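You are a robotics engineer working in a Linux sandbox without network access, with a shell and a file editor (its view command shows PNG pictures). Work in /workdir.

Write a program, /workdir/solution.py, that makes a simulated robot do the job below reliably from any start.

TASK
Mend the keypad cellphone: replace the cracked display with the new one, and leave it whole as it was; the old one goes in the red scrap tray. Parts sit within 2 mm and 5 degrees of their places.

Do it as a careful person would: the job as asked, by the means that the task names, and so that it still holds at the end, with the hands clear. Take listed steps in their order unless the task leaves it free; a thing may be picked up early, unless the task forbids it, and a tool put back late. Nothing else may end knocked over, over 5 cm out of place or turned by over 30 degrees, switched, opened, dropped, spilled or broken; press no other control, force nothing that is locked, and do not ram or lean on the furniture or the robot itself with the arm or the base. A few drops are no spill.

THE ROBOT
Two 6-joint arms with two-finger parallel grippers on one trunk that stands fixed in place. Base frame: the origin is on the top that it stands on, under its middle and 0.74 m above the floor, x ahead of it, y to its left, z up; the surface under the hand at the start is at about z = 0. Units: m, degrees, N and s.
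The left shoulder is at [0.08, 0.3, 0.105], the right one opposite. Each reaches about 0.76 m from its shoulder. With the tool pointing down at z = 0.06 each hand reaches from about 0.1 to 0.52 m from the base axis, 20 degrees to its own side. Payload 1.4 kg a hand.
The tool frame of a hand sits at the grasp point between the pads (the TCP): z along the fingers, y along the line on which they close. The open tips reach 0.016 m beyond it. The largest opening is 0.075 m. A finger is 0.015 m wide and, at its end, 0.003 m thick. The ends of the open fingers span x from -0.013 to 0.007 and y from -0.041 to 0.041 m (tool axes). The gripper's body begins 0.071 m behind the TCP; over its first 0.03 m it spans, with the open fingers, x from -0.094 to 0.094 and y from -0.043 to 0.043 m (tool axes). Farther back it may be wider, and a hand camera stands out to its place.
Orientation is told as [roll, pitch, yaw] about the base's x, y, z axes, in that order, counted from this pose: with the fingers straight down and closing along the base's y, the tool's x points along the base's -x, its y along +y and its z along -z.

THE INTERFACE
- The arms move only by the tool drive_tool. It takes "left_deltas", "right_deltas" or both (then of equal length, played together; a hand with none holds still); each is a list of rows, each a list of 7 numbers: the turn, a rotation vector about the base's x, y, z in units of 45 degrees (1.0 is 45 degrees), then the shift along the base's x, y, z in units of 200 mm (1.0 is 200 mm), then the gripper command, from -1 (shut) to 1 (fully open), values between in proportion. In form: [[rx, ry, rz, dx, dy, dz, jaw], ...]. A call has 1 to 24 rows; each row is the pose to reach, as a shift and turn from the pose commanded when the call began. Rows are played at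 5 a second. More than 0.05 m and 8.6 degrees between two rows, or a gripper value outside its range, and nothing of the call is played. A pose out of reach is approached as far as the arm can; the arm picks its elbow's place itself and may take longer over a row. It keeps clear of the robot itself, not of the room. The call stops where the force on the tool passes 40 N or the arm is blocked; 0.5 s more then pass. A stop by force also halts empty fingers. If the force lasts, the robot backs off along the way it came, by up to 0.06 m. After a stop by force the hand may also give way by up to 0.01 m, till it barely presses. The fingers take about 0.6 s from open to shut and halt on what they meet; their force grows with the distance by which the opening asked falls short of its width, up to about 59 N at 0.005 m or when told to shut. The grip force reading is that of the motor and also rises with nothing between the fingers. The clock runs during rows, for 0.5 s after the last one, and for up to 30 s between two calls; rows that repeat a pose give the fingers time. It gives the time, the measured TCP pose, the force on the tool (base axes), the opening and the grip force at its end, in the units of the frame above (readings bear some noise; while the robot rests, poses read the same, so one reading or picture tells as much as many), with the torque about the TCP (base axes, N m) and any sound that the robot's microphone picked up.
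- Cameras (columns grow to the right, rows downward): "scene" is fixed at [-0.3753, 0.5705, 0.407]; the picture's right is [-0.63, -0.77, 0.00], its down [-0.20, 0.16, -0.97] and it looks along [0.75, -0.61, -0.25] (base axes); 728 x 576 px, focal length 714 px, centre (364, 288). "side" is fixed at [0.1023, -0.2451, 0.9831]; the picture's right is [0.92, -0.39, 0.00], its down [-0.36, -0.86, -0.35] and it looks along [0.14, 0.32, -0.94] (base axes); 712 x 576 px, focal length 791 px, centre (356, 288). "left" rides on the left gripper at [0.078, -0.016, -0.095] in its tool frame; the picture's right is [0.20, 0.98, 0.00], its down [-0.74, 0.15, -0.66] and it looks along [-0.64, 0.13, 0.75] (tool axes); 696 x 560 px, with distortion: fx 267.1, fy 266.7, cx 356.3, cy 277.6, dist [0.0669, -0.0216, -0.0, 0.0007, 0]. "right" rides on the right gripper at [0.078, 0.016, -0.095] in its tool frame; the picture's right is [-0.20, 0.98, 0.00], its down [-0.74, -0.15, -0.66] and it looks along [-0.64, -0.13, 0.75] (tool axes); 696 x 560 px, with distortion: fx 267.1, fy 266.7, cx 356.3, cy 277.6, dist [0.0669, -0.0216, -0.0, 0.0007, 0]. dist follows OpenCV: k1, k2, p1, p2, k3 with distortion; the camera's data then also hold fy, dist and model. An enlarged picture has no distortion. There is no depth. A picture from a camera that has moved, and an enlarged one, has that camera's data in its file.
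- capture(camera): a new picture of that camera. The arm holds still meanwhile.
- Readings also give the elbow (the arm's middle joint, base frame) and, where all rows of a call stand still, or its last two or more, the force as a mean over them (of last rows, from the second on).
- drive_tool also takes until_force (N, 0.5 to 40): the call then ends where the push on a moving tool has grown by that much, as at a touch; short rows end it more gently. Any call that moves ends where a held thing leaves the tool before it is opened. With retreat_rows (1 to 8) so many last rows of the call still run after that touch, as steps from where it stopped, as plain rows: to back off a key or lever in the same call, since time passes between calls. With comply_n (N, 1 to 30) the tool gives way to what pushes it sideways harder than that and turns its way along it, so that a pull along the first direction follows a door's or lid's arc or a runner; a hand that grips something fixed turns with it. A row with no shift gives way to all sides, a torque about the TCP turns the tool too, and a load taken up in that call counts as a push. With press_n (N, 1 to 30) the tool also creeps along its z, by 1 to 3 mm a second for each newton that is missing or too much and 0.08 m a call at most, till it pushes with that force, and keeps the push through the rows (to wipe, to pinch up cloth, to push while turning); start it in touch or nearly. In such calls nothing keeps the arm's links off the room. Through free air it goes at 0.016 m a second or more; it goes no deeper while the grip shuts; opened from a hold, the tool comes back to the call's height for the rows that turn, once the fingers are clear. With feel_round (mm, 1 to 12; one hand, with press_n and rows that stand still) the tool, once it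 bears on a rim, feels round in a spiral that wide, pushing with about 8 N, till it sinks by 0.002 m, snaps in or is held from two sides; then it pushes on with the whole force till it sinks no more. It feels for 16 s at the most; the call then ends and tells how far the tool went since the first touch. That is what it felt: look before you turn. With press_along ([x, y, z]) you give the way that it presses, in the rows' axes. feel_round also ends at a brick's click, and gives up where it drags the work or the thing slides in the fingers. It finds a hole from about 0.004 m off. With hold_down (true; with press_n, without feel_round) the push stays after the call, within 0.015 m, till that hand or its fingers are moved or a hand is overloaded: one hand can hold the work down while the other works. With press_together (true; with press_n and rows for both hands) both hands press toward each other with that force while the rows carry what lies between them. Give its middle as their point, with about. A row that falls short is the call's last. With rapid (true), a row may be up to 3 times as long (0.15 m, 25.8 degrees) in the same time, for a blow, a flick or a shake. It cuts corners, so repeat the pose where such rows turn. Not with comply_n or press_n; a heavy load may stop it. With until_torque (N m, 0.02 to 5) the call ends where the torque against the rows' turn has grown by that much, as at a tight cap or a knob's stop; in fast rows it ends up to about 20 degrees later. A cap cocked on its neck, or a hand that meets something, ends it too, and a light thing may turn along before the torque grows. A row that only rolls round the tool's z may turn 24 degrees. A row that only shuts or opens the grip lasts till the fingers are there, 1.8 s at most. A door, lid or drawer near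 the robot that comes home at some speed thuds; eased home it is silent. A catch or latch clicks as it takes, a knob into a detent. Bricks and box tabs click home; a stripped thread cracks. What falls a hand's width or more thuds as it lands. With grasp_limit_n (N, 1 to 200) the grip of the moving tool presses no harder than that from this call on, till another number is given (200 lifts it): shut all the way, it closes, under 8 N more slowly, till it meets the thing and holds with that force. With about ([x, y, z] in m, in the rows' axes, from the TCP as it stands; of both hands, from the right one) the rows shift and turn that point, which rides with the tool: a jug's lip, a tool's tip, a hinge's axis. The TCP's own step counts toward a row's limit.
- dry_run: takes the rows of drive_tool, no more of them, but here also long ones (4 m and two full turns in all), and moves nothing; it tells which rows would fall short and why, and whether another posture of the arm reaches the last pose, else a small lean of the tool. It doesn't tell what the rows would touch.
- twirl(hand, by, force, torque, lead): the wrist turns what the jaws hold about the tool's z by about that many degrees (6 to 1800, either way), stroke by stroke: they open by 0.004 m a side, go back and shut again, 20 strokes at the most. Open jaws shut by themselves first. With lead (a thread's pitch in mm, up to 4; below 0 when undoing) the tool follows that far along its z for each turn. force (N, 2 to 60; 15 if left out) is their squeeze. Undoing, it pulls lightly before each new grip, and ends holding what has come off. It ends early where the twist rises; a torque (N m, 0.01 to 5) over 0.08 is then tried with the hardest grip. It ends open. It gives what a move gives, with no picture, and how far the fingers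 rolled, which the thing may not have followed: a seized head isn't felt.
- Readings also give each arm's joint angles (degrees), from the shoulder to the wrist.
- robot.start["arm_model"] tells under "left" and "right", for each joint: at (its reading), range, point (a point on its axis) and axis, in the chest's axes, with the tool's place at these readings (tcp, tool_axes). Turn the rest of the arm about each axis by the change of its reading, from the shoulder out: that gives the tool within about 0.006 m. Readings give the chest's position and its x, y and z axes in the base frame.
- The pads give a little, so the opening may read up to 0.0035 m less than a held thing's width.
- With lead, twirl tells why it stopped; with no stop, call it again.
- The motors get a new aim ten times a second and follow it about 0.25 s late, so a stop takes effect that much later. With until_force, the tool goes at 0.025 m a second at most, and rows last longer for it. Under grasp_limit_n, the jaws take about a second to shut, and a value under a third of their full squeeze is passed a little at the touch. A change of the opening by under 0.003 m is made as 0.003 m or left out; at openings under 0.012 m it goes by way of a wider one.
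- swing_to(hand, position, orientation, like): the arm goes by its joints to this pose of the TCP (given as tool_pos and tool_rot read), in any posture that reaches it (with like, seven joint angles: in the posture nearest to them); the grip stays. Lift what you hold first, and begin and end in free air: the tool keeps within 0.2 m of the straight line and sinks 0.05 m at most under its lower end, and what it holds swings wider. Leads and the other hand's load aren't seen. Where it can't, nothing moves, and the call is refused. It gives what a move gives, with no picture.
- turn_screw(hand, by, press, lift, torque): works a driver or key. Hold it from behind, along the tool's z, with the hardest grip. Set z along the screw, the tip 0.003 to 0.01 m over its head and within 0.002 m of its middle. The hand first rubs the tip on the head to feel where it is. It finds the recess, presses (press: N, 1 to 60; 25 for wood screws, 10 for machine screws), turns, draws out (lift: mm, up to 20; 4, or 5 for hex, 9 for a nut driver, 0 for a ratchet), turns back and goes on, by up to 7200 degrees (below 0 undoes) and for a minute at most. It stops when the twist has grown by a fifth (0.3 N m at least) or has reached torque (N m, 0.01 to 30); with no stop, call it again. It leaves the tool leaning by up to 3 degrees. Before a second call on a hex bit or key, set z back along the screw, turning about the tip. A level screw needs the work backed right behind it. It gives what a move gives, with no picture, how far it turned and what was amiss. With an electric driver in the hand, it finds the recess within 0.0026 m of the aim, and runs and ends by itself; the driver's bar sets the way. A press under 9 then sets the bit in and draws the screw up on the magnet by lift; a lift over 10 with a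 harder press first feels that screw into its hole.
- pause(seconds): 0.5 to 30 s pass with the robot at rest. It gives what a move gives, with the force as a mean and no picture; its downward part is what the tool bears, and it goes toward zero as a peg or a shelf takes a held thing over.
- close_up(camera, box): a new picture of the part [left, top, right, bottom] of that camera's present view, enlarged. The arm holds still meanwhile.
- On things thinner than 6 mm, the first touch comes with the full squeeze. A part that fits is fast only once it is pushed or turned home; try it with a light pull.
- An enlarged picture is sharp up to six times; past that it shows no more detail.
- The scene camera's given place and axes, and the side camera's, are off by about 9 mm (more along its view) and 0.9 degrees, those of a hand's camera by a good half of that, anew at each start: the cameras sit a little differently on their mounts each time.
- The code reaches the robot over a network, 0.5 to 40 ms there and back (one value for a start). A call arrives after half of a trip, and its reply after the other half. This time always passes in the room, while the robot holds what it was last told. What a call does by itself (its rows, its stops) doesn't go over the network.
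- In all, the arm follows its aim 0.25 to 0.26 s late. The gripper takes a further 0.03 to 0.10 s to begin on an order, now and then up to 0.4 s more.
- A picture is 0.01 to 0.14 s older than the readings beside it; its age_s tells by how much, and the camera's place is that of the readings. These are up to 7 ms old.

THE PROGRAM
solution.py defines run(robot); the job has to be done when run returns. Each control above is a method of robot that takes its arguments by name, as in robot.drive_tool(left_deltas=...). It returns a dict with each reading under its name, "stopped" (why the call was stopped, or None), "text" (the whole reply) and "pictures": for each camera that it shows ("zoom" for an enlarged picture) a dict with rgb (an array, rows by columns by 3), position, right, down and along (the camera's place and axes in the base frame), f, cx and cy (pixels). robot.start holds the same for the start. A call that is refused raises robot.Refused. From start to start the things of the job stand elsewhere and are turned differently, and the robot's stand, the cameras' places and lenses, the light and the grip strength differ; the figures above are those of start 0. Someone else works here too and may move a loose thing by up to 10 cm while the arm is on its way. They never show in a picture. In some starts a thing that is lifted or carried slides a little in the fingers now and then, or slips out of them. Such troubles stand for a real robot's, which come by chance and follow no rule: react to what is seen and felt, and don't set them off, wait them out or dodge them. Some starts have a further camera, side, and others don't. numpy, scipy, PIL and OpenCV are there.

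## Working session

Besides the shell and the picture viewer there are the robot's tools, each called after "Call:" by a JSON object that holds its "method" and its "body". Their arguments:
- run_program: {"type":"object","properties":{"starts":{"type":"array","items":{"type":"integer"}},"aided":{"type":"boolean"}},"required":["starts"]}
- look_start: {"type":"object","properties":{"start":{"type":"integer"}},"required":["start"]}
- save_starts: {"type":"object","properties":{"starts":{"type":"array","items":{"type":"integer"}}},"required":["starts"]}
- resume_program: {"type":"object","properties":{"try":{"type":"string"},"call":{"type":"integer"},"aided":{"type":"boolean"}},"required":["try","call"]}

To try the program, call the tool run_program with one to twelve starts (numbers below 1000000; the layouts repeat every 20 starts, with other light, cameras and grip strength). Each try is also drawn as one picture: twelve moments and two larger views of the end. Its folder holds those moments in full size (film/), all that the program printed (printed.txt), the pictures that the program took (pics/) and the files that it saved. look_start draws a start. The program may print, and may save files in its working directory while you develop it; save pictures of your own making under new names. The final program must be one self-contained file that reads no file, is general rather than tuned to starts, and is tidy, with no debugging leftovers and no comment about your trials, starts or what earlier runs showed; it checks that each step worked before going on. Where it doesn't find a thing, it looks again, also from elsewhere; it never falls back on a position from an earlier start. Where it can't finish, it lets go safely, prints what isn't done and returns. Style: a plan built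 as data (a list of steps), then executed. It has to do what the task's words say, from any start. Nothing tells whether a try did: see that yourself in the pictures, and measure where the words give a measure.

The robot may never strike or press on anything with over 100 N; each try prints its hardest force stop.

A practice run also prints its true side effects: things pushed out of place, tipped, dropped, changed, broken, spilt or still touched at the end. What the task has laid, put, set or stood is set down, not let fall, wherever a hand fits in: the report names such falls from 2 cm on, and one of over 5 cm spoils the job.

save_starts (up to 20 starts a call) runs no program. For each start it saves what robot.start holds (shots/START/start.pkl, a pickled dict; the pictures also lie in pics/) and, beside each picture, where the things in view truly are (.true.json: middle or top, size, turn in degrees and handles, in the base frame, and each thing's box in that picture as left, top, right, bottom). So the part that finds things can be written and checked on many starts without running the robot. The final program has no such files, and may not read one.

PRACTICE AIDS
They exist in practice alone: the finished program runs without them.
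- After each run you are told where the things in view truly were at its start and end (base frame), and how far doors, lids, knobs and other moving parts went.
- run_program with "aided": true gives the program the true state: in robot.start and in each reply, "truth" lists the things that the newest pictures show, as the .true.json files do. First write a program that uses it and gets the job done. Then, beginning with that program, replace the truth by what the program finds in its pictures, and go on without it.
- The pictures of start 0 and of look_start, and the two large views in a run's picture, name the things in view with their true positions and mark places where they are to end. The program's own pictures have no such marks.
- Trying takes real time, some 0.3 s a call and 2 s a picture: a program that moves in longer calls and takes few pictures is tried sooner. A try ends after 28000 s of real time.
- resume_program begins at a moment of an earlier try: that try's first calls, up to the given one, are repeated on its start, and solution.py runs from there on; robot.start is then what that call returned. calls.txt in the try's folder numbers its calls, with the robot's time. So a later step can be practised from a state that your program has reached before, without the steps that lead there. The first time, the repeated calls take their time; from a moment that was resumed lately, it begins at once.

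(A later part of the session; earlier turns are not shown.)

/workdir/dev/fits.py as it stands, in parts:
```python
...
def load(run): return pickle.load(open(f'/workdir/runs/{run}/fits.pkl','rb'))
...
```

Call:
{"method": "run_program", "body": {"starts": [5010,5011,5012,5013,5014,5015,5016,5017,5018,5019]}}

```text
start 5010: the program ran to its end; ended at 651 s after 425 calls; force stops 0; side effects: none; picture: runs/036_start5010/film.png
truly, at the start (base frame, m): new display middle [0.184, -0.141, 0.014], turned -119.0 degrees; grey chassis middle [0.305, 0.06, 0.031], turned -90.0 degrees; red back cover middle [0.305, 0.06, 0.035], turned -90.0 degrees; scrap top [0.365, -0.17, 0.004], turned -90.0 degrees; ribbed parts rest middle [0.3, 0.285, 0.006], turned -90.0 degrees; red scrap tray middle [0.365, -0.17, 0.013], turned -90.0 degrees; leaflet middle [0.558, 0.136, 0.133], turned -91.0 degrees; spare part rest middle [0.184, -0.141, 0.006], turned -119.0 degrees
truly, at the end (base frame, m): new display middle [0.305, 0.042, 0.025], turned -90.0 degrees; white battery middle [0.305, 0.057, 0.034], turned -90.0 degrees; grey chassis middle [0.305, 0.06, 0.031], turned -90.0 degrees; red back cover middle [0.305, 0.06, 0.035], turned -90.0 degrees; cracked display middle [0.366, -0.172, 0.006], turned 90.0 degrees; scrap top [0.365, -0.17, 0.004], turned -90.0 degrees; ribbed parts rest middle [0.3, 0.285, 0.006], turned -90.0 degrees; red scrap tray middle [0.365, -0.17, 0.013], turned -90.0 degrees; spare part rest middle [0.184, -0.141, 0.006], turned -119.0 degrees; leaflet middle [0.558, 0.136, 0.133], turned -91.0 degrees
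The new display is in, the phone is whole again, and the cracked display lies in the scrap tray.

start 5011: the program ran to its end; ended at 634 s after 415 calls; force stops 0; side effects: none; picture: runs/036_start5011/film.png
truly, at the start (base frame, m): new display middle [0.285, -0.15, 0.014], turned -76.0 degrees; grey chassis middle [0.355, 0.01, 0.031], turned -90.0 degrees; red back cover middle [0.355, 0.01, 0.035], turned -90.0 degrees; scrap top [0.415, -0.22, 0.004], turned -90.0 degrees; red scrap tray middle [0.415, -0.22, 0.013], turned -90.0 degrees; ribbed parts rest middle [0.35, 0.235, 0.006], turned -90.0 degrees; spare part rest middle [0.285, -0.15, 0.006], turned -76.0 degrees; leaflet middle [0.606, 0.131, 0.133], turned -98.0 degrees
truly, at the end (base frame, m): new display middle [0.355, -0.008, 0.025], turned -90.0 degrees; long green board middle [0.355, 0.011, 0.029], turned -90.0 degrees; white battery middle [0.355, 0.007, 0.034], turned -90.0 degrees; grey chassis middle [0.355, 0.01, 0.031], turned -90.0 degrees; red back cover middle [0.355, 0.01, 0.035], turned -90.0 degrees; cracked display middle [0.416, -0.22, 0.006], turned 90.0 degrees; scrap top [0.415, -0.22, 0.004], turned -90.0 degrees; ribbed parts rest middle [0.35, 0.235, 0.006], turned -90.0 degrees; red scrap tray middle [0.415, -0.22, 0.013], turned -90.0 degrees; spare part rest middle [0.285, -0.15, 0.006], turned -76.0 degrees; leaflet middle [0.606, 0.131, 0.133], turned -98.0 degrees
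The new display is in, the phone is whole again, and the cracked display lies in the scrap tray.

start 5012: the program ran to its end; ended at 568 s after 366 calls; force stops 0; side effects: none; picture: runs/036_start5012/film.png
truly, at the start (base frame, m): new display middle [0.134, -0.021, 0.014], turned -54.0 degrees; grey chassis middle [0.255, 0.06, 0.031], turned -90.0 degrees; red back cover middle [0.255, 0.06, 0.035], turned -90.0 degrees; scrap top [0.315, -0.17, 0.004], turned -90.0 degrees; red scrap tray middle [0.315, -0.17, 0.013], turned -90.0 degrees; ribbed parts rest middle [0.25, 0.285, 0.006], turned -90.0 degrees; leaflet middle [0.488, 0.045, 0.133], turned -92.0 degrees; spare part rest middle [0.134, -0.021, 0.006], turned -54.0 degrees
truly, at the end (base frame, m): new display middle [0.255, 0.042, 0.025], turned -90.0 degrees; grey chassis middle [0.255, 0.06, 0.031], turned -90.0 degrees; red back cover middle [0.255, 0.06, 0.035], turned -90.0 degrees; cracked display middle [0.314, -0.169, 0.006], turned -90.0 degrees; scrap top [0.315, -0.17, 0.004], turned -90.0 degrees; ribbed parts rest middle [0.25, 0.285, 0.006], turned -90.0 degrees; red scrap tray middle [0.315, -0.17, 0.013], turned -90.0 degrees; leaflet middle [0.488, 0.045, 0.133], turned -92.0 degrees; spare part rest middle [0.134, -0.021, 0.006], turned -54.0 degrees
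The new display is in, the phone is whole again, and the cracked display lies in the scrap tray.

start 5013: the program ran to its end; ended at 561 s after 357 calls; force stops 0; side effects: none; picture: runs/036_start5013/film.png
truly, at the start (base frame, m): new display middle [0.136, 0.044, 0.014], turned -101.0 degrees; grey chassis middle [0.255, 0.11, 0.031], turned -90.0 degrees; red back cover middle [0.255, 0.11, 0.035], turned -90.0 degrees; scrap top [0.315, -0.12, 0.004], turned -90.0 degrees; leaflet middle [0.545, 0.2, 0.133], turned -92.0 degrees; ribbed parts rest middle [0.25, 0.335, 0.006], turned -90.0 degrees; red scrap tray middle [0.315, -0.12, 0.013], turned -90.0 degrees; spare part rest middle [0.136, 0.044, 0.006], turned -101.0 degrees
truly, at the end (base frame, m): new display middle [0.255, 0.092, 0.025], turned -90.0 degrees; grey chassis middle [0.255, 0.11, 0.031], turned -90.0 degrees; red back cover middle [0.255, 0.11, 0.035], turned -90.0 degrees; cracked display middle [0.313, -0.12, 0.006], turned -90.0 degrees; scrap top [0.314, -0.12, 0.004], turned -90.0 degrees; ribbed parts rest middle [0.25, 0.335, 0.006], turned -90.0 degrees; leaflet middle [0.545, 0.2, 0.133], turned -92.0 degrees; red scrap tray middle [0.314, -0.12, 0.013], turned -90.0 degrees; spare part rest middle [0.136, 0.044, 0.006], turned -101.0 degrees
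The new display is in, the phone is whole again, and the cracked display lies in the scrap tray.

start 5014: the program ran to its end; ended at 533 s after 349 calls; force stops 0; side effects: none; picture: runs/036_start5014/film.png
truly, at the start (base frame, m): new display middle [0.232, -0.067, 0.014], turned -75.0 degrees; grey chassis middle [0.355, 0.11, 0.031], turned -90.0 degrees; red back cover middle [0.355, 0.11, 0.035], turned -90.0 degrees; scrap top [0.415, -0.12, 0.004], turned -90.0 degrees; ribbed parts rest middle [0.35, 0.335, 0.006], turned -90.0 degrees; red scrap tray middle [0.415, -0.12, 0.013], turned -90.0 degrees; spare part rest middle [0.232, -0.067, 0.006], turned -75.0 degrees; leaflet middle [0.634, 0.042, 0.133], turned -88.0 degrees
truly, at the end (base frame, m): new display middle [0.355, 0.092, 0.025], turned -90.0 degrees; grey chassis middle [0.355, 0.11, 0.031], turned -90.0 degrees; red back cover middle [0.355, 0.11, 0.035], turned -90.0 degrees; cracked display middle [0.417, -0.117, 0.006], turned -90.0 degrees; scrap top [0.415, -0.12, 0.004], turned -90.0 degrees; ribbed parts rest middle [0.35, 0.335, 0.006], turned -90.0 degrees; red scrap tray middle [0.415, -0.12, 0.013], turned -90.0 degrees; spare part rest middle [0.232, -0.067, 0.006], turned -75.0 degrees; leaflet middle [0.634, 0.042, 0.133], turned -88.0 degrees
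The new display is in, the phone is whole again, and the cracked display lies in the scrap tray.

start 5015: the program ran to its end; ended at 518 s after 337 calls; force stops 0; side effects: none; picture: runs/036_start5015/film.png
truly, at the start (base frame, m): new display middle [0.184, 0.037, 0.014], turned -120.0 degrees; grey chassis middle [0.305, 0.11, 0.031], turned -90.0 degrees; red back cover middle [0.305, 0.11, 0.035], turned -90.0 degrees; scrap top [0.365, -0.12, 0.004], turned -90.0 degrees; ribbed parts rest middle [0.3, 0.335, 0.006], turned -90.0 degrees; leaflet middle [0.565, 0.158, 0.133], turned -96.0 degrees; red scrap tray middle [0.365, -0.12, 0.013], turned -90.0 degrees; spare part rest middle [0.184, 0.037, 0.006], turned -120.0 degrees
truly, at the end (base frame, m): new display middle [0.305, 0.092, 0.025], turned -90.0 degrees; grey chassis middle [0.305, 0.11, 0.031], turned -90.0 degrees; red back cover middle [0.305, 0.11, 0.035], turned -90.0 degrees; cracked display middle [0.368, -0.122, 0.006], turned 90.0 degrees; scrap top [0.365, -0.12, 0.004], turned -90.0 degrees; ribbed parts rest middle [0.3, 0.335, 0.006], turned -90.0 degrees; red scrap tray middle [0.365, -0.12, 0.013], turned -90.0 degrees; leaflet middle [0.565, 0.158, 0.133], turned -96.0 degrees; spare part rest middle [0.184, 0.037, 0.006], turned -120.0 degrees
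The new display is in, the phone is whole again, and the cracked display lies in the scrap tray.

start 5016: the program ran to its end; ended at 551 s after 356 calls; force stops 0; side effects: none; picture: runs/036_start5016/film.png
truly, at the start (base frame, m): new display middle [0.121, -0.026, 0.014], turned -69.0 degrees; grey chassis middle [0.305, 0.06, 0.031], turned -90.0 degrees; red back cover middle [0.305, 0.06, 0.035], turned -90.0 degrees; scrap top [0.365, -0.17, 0.004], turned -90.0 degrees; ribbed parts rest middle [0.3, 0.285, 0.006], turned -90.0 degrees; red scrap tray middle [0.365, -0.17, 0.013], turned -90.0 degrees; leaflet middle [0.606, 0.095, 0.133], turned -86.0 degrees; spare part rest middle [0.121, -0.026, 0.006], turned -69.0 degrees
truly, at the end (base frame, m): new display middle [0.305, 0.042, 0.025], turned -90.0 degrees; grey chassis middle [0.305, 0.06, 0.031], turned -90.0 degrees; red back cover middle [0.305, 0.06, 0.035], turned -90.0 degrees; cracked display middle [0.368, -0.17, 0.006], turned 90.0 degrees; scrap top [0.365, -0.17, 0.004], turned -90.0 degrees; ribbed parts rest middle [0.3, 0.285, 0.006], turned -90.0 degrees; red scrap tray middle [0.365, -0.17, 0.013], turned -90.0 degrees; leaflet middle [0.606, 0.095, 0.133], turned -86.0 degrees; spare part rest middle [0.121, -0.026, 0.006], turned -69.0 degrees
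The new display is in, the phone is whole again, and the cracked display lies in the scrap tray.

start 5017: the program ran to its end; ended at 545 s after 349 calls; force stops 0; side effects: none; picture: runs/036_start5017/film.png
truly, at the start (base frame, m): new display middle [0.189, -0.057, 0.014], turned -116.0 degrees; grey chassis middle [0.305, 0.06, 0.031], turned -90.0 degrees; red back cover middle [0.305, 0.06, 0.035], turned -90.0 degrees; scrap top [0.365, -0.17, 0.004], turned -90.0 degrees; ribbed parts rest middle [0.3, 0.285, 0.006], turned -90.0 degrees; red scrap tray middle [0.365, -0.17, 0.013], turned -90.0 degrees; leaflet middle [0.57, 0.009, 0.133], turned -92.0 degrees; spare part rest middle [0.189, -0.057, 0.006], turned -116.0 degrees
truly, at the end (base frame, m): new display middle [0.305, 0.042, 0.025], turned -90.0 degrees; grey chassis middle [0.305, 0.06, 0.031], turned -90.0 degrees; red back cover middle [0.305, 0.06, 0.035], turned -90.0 degrees; cracked display middle [0.366, -0.169, 0.006], turned 90.0 degrees; scrap top [0.365, -0.17, 0.004], turned -90.0 degrees; ribbed parts rest middle [0.3, 0.285, 0.006], turned -90.0 degrees; red scrap tray middle [0.365, -0.17, 0.013], turned -90.0 degrees; spare part rest middle [0.189, -0.057, 0.006], turned -116.0 degrees; leaflet middle [0.57, 0.009, 0.133], turned -92.0 degrees
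The new display is in, the phone is whole again, and the cracked display lies in the scrap tray.

start 5018: the program ran to its end; ended at 577 s after 375 calls; force stops 0; side effects: none; picture: runs/036_start5018/film.png
truly, at the start (base frame, m): new display middle [0.215, -0.077, 0.014], turned -62.0 degrees; grey chassis middle [0.355, 0.01, 0.031], turned -90.0 degrees; red back cover middle [0.355, 0.01, 0.035], turned -90.0 degrees; scrap top [0.415, -0.22, 0.004], turned -90.0 degrees; red scrap tray middle [0.415, -0.22, 0.013], turned -90.0 degrees; ribbed parts rest middle [0.35, 0.235, 0.006], turned -90.0 degrees; spare part rest middle [0.215, -0.077, 0.006], turned -62.0 degrees; leaflet middle [0.63, -0.063, 0.133], turned -81.0 degrees
truly, at the end (base frame, m): new display middle [0.355, -0.008, 0.025], turned -90.0 degrees; grey chassis middle [0.355, 0.01, 0.031], turned -90.0 degrees; red back cover middle [0.355, 0.01, 0.035], turned -90.0 degrees; cracked display middle [0.418, -0.222, 0.006], turned 89.0 degrees; scrap top [0.415, -0.22, 0.004], turned -90.0 degrees; ribbed parts rest middle [0.35, 0.235, 0.006], turned -90.0 degrees; red scrap tray middle [0.415, -0.22, 0.013], turned -90.0 degrees; spare part rest middle [0.215, -0.077, 0.006], turned -62.0 degrees; leaflet middle [0.63, -0.063, 0.133], turned -81.0 degrees
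The new display is in, the phone is whole again, and the cracked display lies in the scrap tray.

start 5019: the program ran to its end; ended at 555 s after 362 calls; force stops 0; side effects: none; picture: runs/036_start5019/film.png
truly, at the start (base frame, m): new display middle [0.236, 0.005, 0.014], turned -111.0 degrees; grey chassis middle [0.355, 0.11, 0.031], turned -90.0 degrees; red back cover middle [0.355, 0.11, 0.035], turned -90.0 degrees; scrap top [0.415, -0.12, 0.004], turned -90.0 degrees; ribbed parts rest middle [0.35, 0.335, 0.006], turned -90.0 degrees; red scrap tray middle [0.415, -0.12, 0.013], turned -90.0 degrees; leaflet middle [0.627, 0.161, 0.133], turned -89.0 degrees; spare part rest middle [0.236, 0.005, 0.006], turned -111.0 degrees
truly, at the end (base frame, m): new display middle [0.355, 0.092, 0.025], turned -90.0 degrees; grey chassis middle [0.355, 0.11, 0.031], turned -90.0 degrees; red back cover middle [0.355, 0.11, 0.035], turned -90.0 degrees; scrap top [0.415, -0.12, 0.004], turned -90.0 degrees; ribbed parts rest middle [0.35, 0.335, 0.006], turned -90.0 degrees; red scrap tray middle [0.415, -0.12, 0.013], turned -90.0 degrees; leaflet middle [0.627, 0.161, 0.133], turned -89.0 degrees; spare part rest middle [0.236, 0.005, 0.006], turned -111.0 degrees
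The new display is in, the phone is whole again, and the cracked display lies in the scrap tray.
```

View /workdir/runs/036_start5019/film.png

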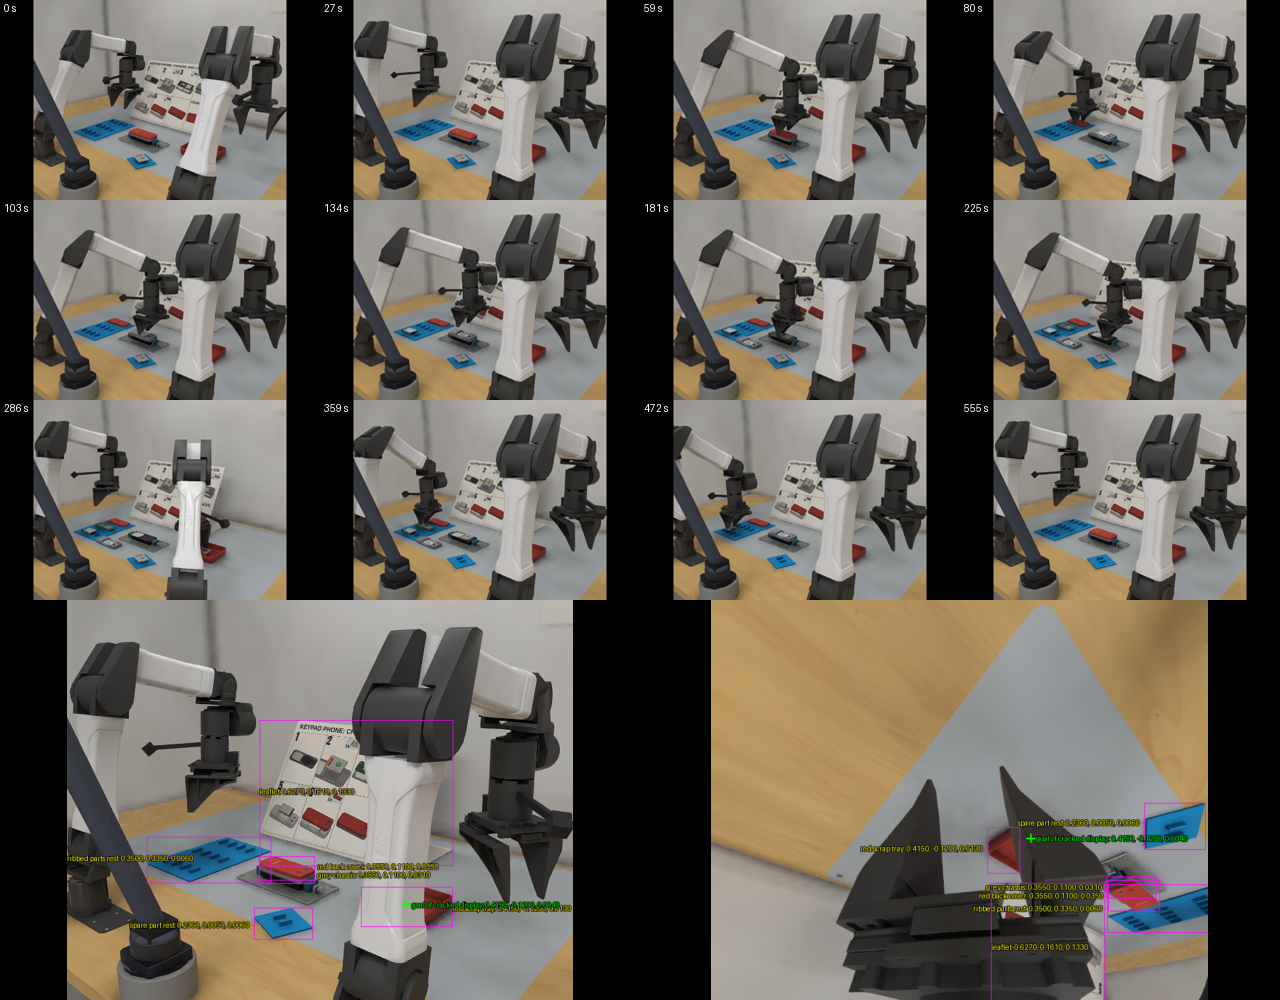

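```bash
cd /workdir && cat dev/verify.py && export OMP_NUM_THREADS=1 OPENBLAS_NUM_THREADS=1 && python3 dev/verify.py 036; ls runs/036_start5019 runs/036_start5019/film; ls -la v/seat*.png v/lost.png
```

```text
import sys,glob,json,cv2,numpy as np,re
run=sys.argv[1]; rows=[]; lost=[]
for d in sorted(glob.glob(f'/workdir/runs/{run}_start*')):
    n=int(d.split('start')[1]); 
    t=json.load(open(glob.glob(f'/workdir/shots/{n%20}/**/*scene*.true.json',recursive=True)[0])); t=t if isinstance(t,list) else t.get('things',t)
    ph=np.array([x for x in t if 'cover' in x['name']][0]['centre'] if 'centre' in t[0] else [x for x in t if 'cover' in x['name']][0]['middle'])
    P=sorted(glob.glob(d+'/pics/*.png'),key=lambda s:int(s.split('/')[-1].split('_')[0]))
    Z=[p for p in P if 'zoom' in p]
    at=[np.linalg.norm(np.array(json.load(open(p[:-3]+'json'))['position'][:2])-ph[:2]-(0.015,0.085))<0.05 for p in Z]+[False]
    ends=[p for i,p in enumerate(Z) if at[i] and not at[i+1]][-5:]
    def tile(p,label):
        im=cv2.imread(p); s=min(300/im.shape[1],230/im.shape[0]); im=cv2.resize(im,None,fx=s,fy=s,interpolation=cv2.INTER_AREA)
        o=np.zeros((230,300,3),np.uint8); o[:im.shape[0],:im.shape[1]]=im[:230,:300]; cv2.putText(o,label,(3,14),0,0.5,(0,255,255),1); return o
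    rows.append(np.hstack([tile(p,f"{n} {p.split('/')[-1][:3]}") for p in ends]))
    C=[l.split() for l in open(d+'/calls.txt')]
    late=[(c[0],c[1]) for c in C if c[3]=='capture' and float(c[1])>62]
    W=[p for p in P if 'zoom' not in p and int(p.split('/')[-1].split('_')[0])>52 and ('left' in p or 'right' in p)]
    print(n,'late captures',late,[p.split('/')[-1] for p in W])
    for p in W:
        i=P.index(p); lost.append(tile(next(q for q in P[i+1:] if 'zoom' in q),f"{n} {p.split('/')[-1][:3]}"))
for k in range(0,len(rows),5): cv2.imwrite(f'/workdir/v/seat{k//5}.png',np.vstack(rows[k:k+5]))
if lost:
    lost+=[np.zeros_like(lost[0])]*(-len(lost)%5); cv2.imwrite('/workdir/v/lost.png',np.vstack([np.hstack(lost[k:k+5]) for k in range(0,len(lost),5)]))
5010 late captures [('97', '152.5'), ('347', '533.5')] ['118_left.png', '391_left.png']
5011 late captures [('127', '192.7')] ['152_left.png']
5012 late captures [] []
5013 late captures [] []
5014 late captures [] []
5015 late captures [] []
5016 late captures [] []
5017 late captures [] []
5018 late captures [] []
5019 late captures [] []
runs/036_start5019:
calls.txt
film
film.png
pics
printed.txt
solution.py

runs/036_start5019/film:
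00_0s.png
01_27s.png
02_59s.png
03_80s.png
04_103s.png
05_134s.png
06_181s.png
07_225s.png
08_286s.png
09_359s.png
10_472s.png
11_555s.png
-rw-r--r-- 1 agent agent  251790 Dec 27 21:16 v/lost.png
-rw-r--r-- 1 agent agent 2333571 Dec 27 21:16 v/seat0.png
-rw-r--r-- 1 agent agent 2335972 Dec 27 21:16 v/seat1.png
```

```bash
cd /workdir && python3 - <<'E'
import glob,json,cv2,numpy as np
d='runs/036_start5019'
P=sorted(glob.glob(d+'/pics/*zoom*.png'),key=lambda s:int(s.split('/')[-1].split('_')[0]))
near=[p for p in P if json.load(open(p[:-3]+'json'))['position'][1]<-0.03 and int(p.split('/')[-1].split('_')[0])>100]
print([(p.split('/')[-1],np.round(json.load(open(p[:-3]+'json'))['position'],3).tolist()) for p in near])
ims=[cv2.imread(p) for p in near[-3:]]
ims=[cv2.resize(i,None,fx=400/i.shape[0],fy=400/i.shape[0],interpolation=cv2.INTER_AREA) for i in ims]
cv2.imwrite('v/tray5019.png',np.hstack(ims))
E
```

```text
[('214_zoom.png', [0.4, -0.199, 0.153]), ('218_zoom.png', [0.392, -0.198, 0.142]), ('226_zoom.png', [0.391, -0.198, 0.124])]
```

View /workdir/v/tray5019.png

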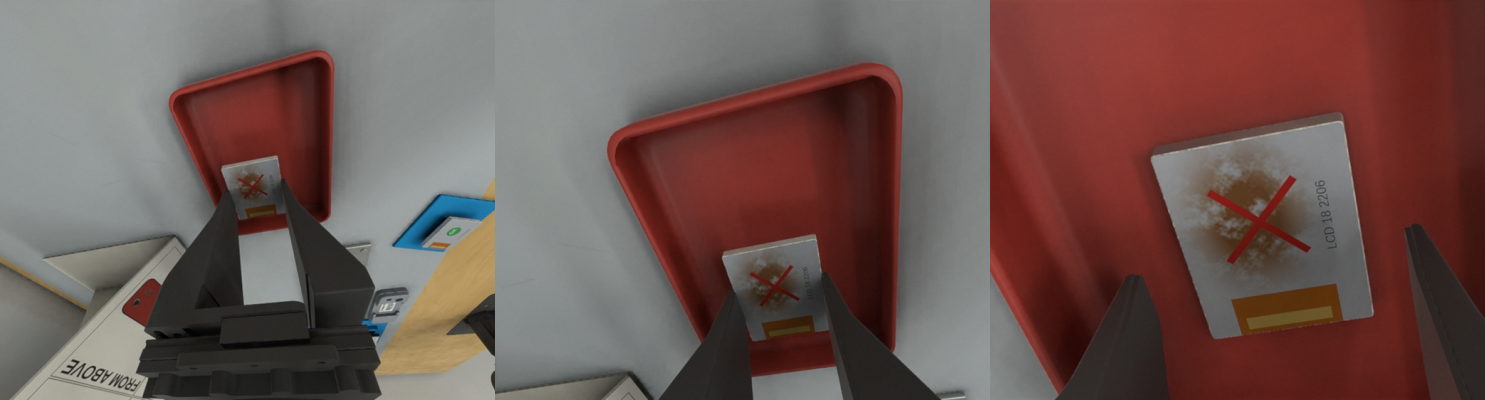

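View /workdir/v/seat0.png

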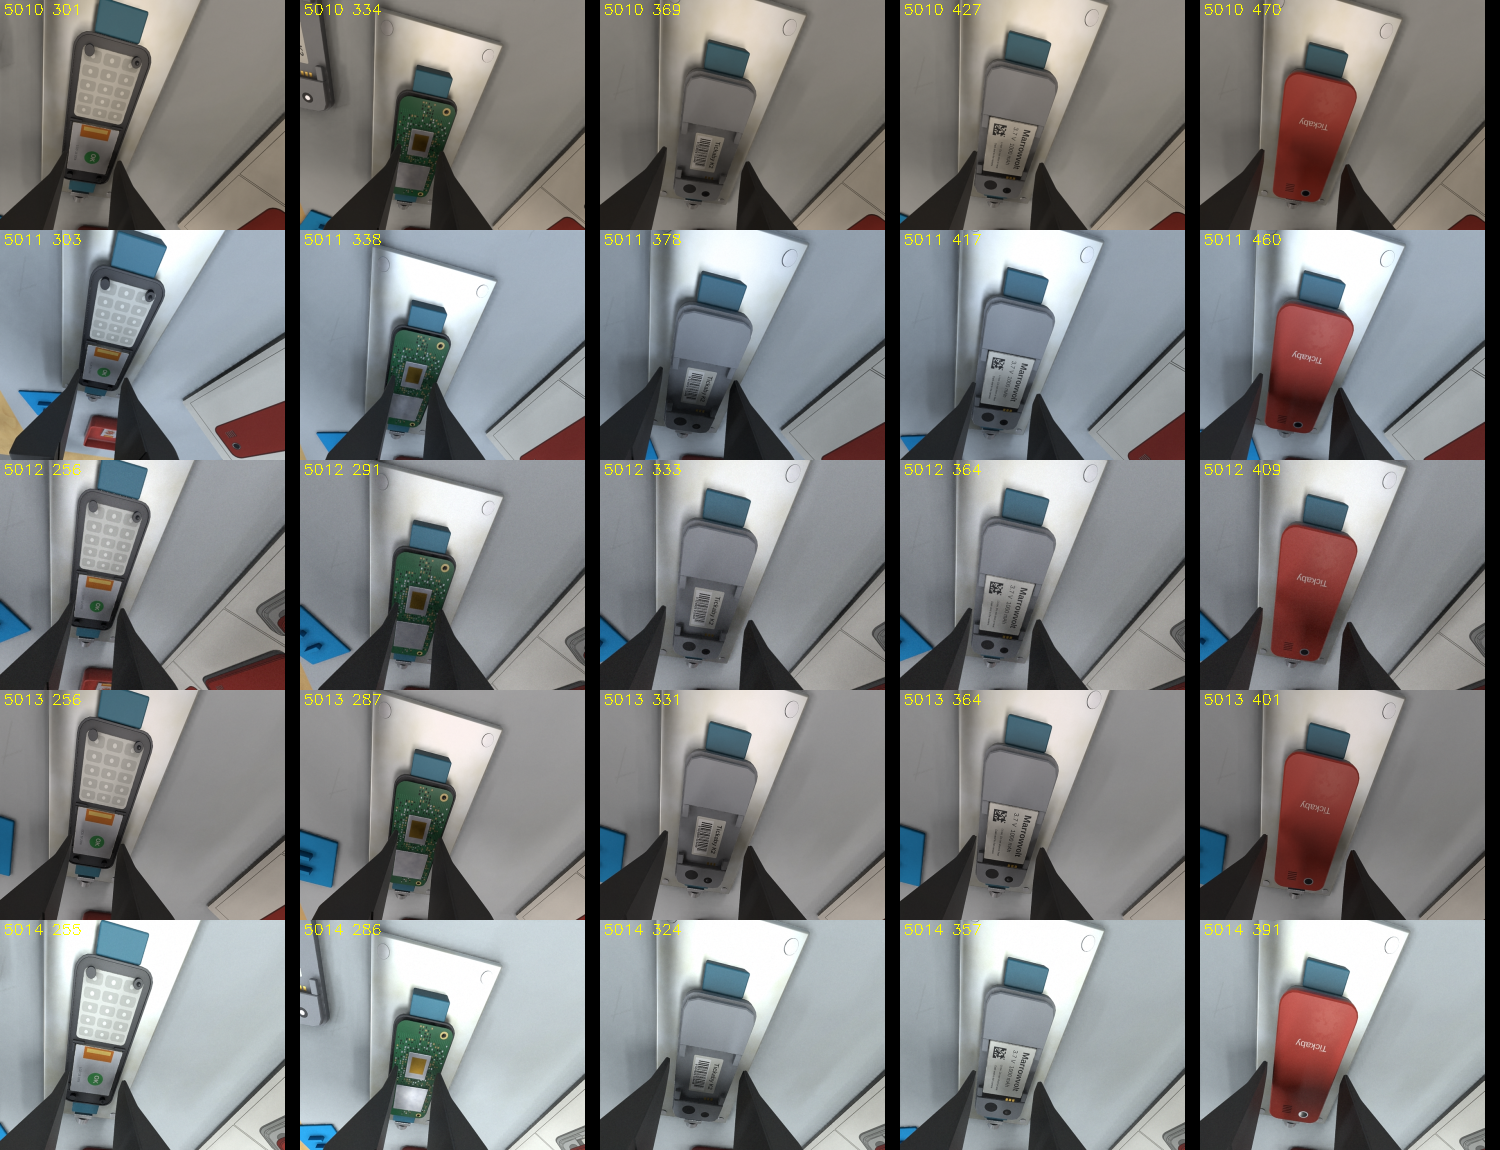

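View /workdir/v/seat1.png

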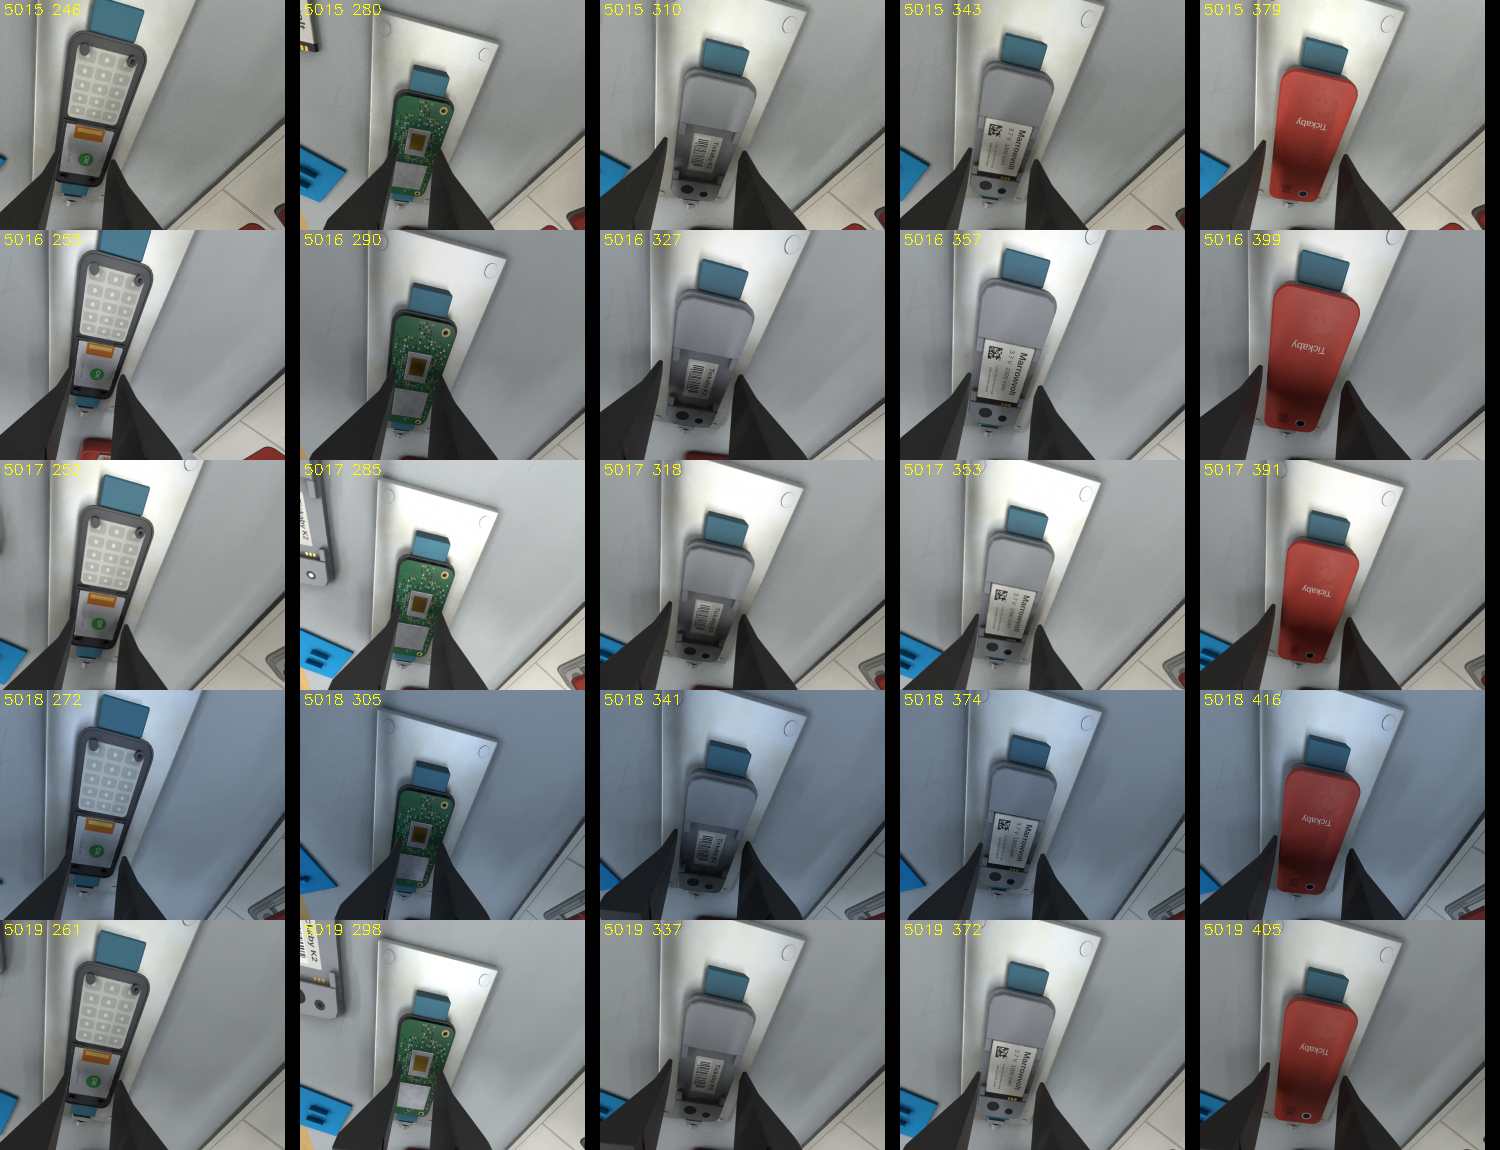

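View /workdir/v/lost.png

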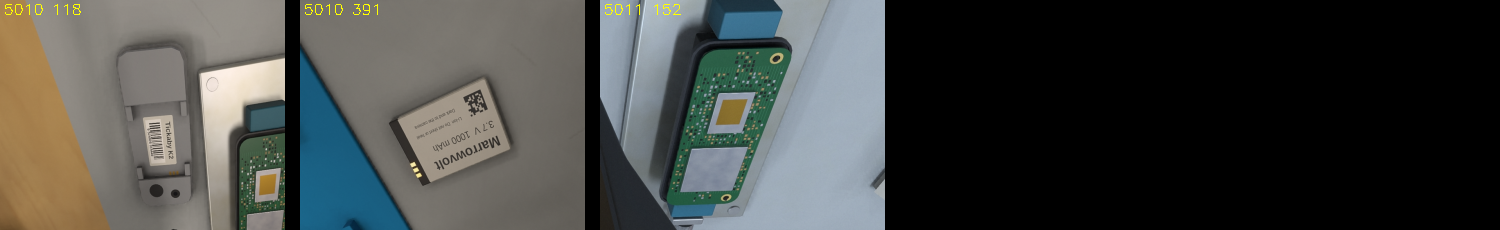

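```bash
cd /workdir && sed -n '84,99p;338,349p' runs/036_start5010/calls.txt | cut -c1-170; echo; sed -n '112,129p' runs/036_start5011/calls.txt | cut -c1-170; python3 - <<'E'
import glob,json,cv2,numpy as np
def tile(p,label):
    im=cv2.imread(p); s=min(300/im.shape[1],240/im.shape[0]); im=cv2.resize(im,None,fx=s,fy=s,interpolation=cv2.INTER_AREA)
    o=np.zeros((240,300,3),np.uint8); o[:im.shape[0],:im.shape[1]]=im[:240,:300]; cv2.putText(o,label,(3,14),0,0.5,(0,255,255),1); return o
rows=[]
for n,k in ((5010,118),(5010,391),(5011,152)):
    P=sorted(glob.glob(f'runs/036_start{n}/pics/*.png'),key=lambda s:int(s.split('/')[-1].split('_')[0]))
    Z=[p for p in P if 'zoom' in p and int(p.split('/')[-1].split('_')[0])<k][-4:]+[f'runs/036_start{n}/pics/{k}_left.png']
    rows.append(np.hstack([tile(p,f"{n} {p.split('/')[-1][:3]}") for p in Z]))
cv2.imwrite('v/inc036.png',np.vstack(rows))
E
```

```text
84 134.4 s drive_tool
85 134.4 s close_up
86 137.8 s drive_tool
87 137.8 s close_up
88 140.4 s drive_tool
89 140.5 s close_up
90 141.9 s drive_tool
91 143.8 s drive_tool
92 143.8 s close_up
93 146.8 s drive_tool
94 149.1 s drive_tool
95 150.6 s drive_tool
96 152.5 s drive_tool
97 152.5 s capture
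98 155.1 s close_up
99 157.6 s drive_tool
338 521.5 s close_up
339 524.0 s drive_tool
340 524.0 s close_up
341 525.4 s drive_tool
342 527.3 s drive_tool
343 527.3 s close_up
344 528.6 s drive_tool
345 530.2 s drive_tool
346 533.5 s drive_tool
347 533.5 s capture
348 534.8 s close_up
349 538.7 s drive_tool

112 167.9 s drive_tool
113 173.2 s drive_tool
114 173.9 s drive_tool
115 173.9 s close_up
116 176.5 s drive_tool
117 178.1 s drive_tool
118 178.1 s close_up
119 181.3 s drive_tool
120 181.3 s close_up
121 184.4 s drive_tool
122 185.4 s drive_tool
123 186.6 s drive_tool
124 188.8 s drive_tool
125 190.3 s drive_tool
126 192.6 s drive_tool
127 192.7 s capture
128 194.1 s close_up
129 196.8 s drive_tool
```

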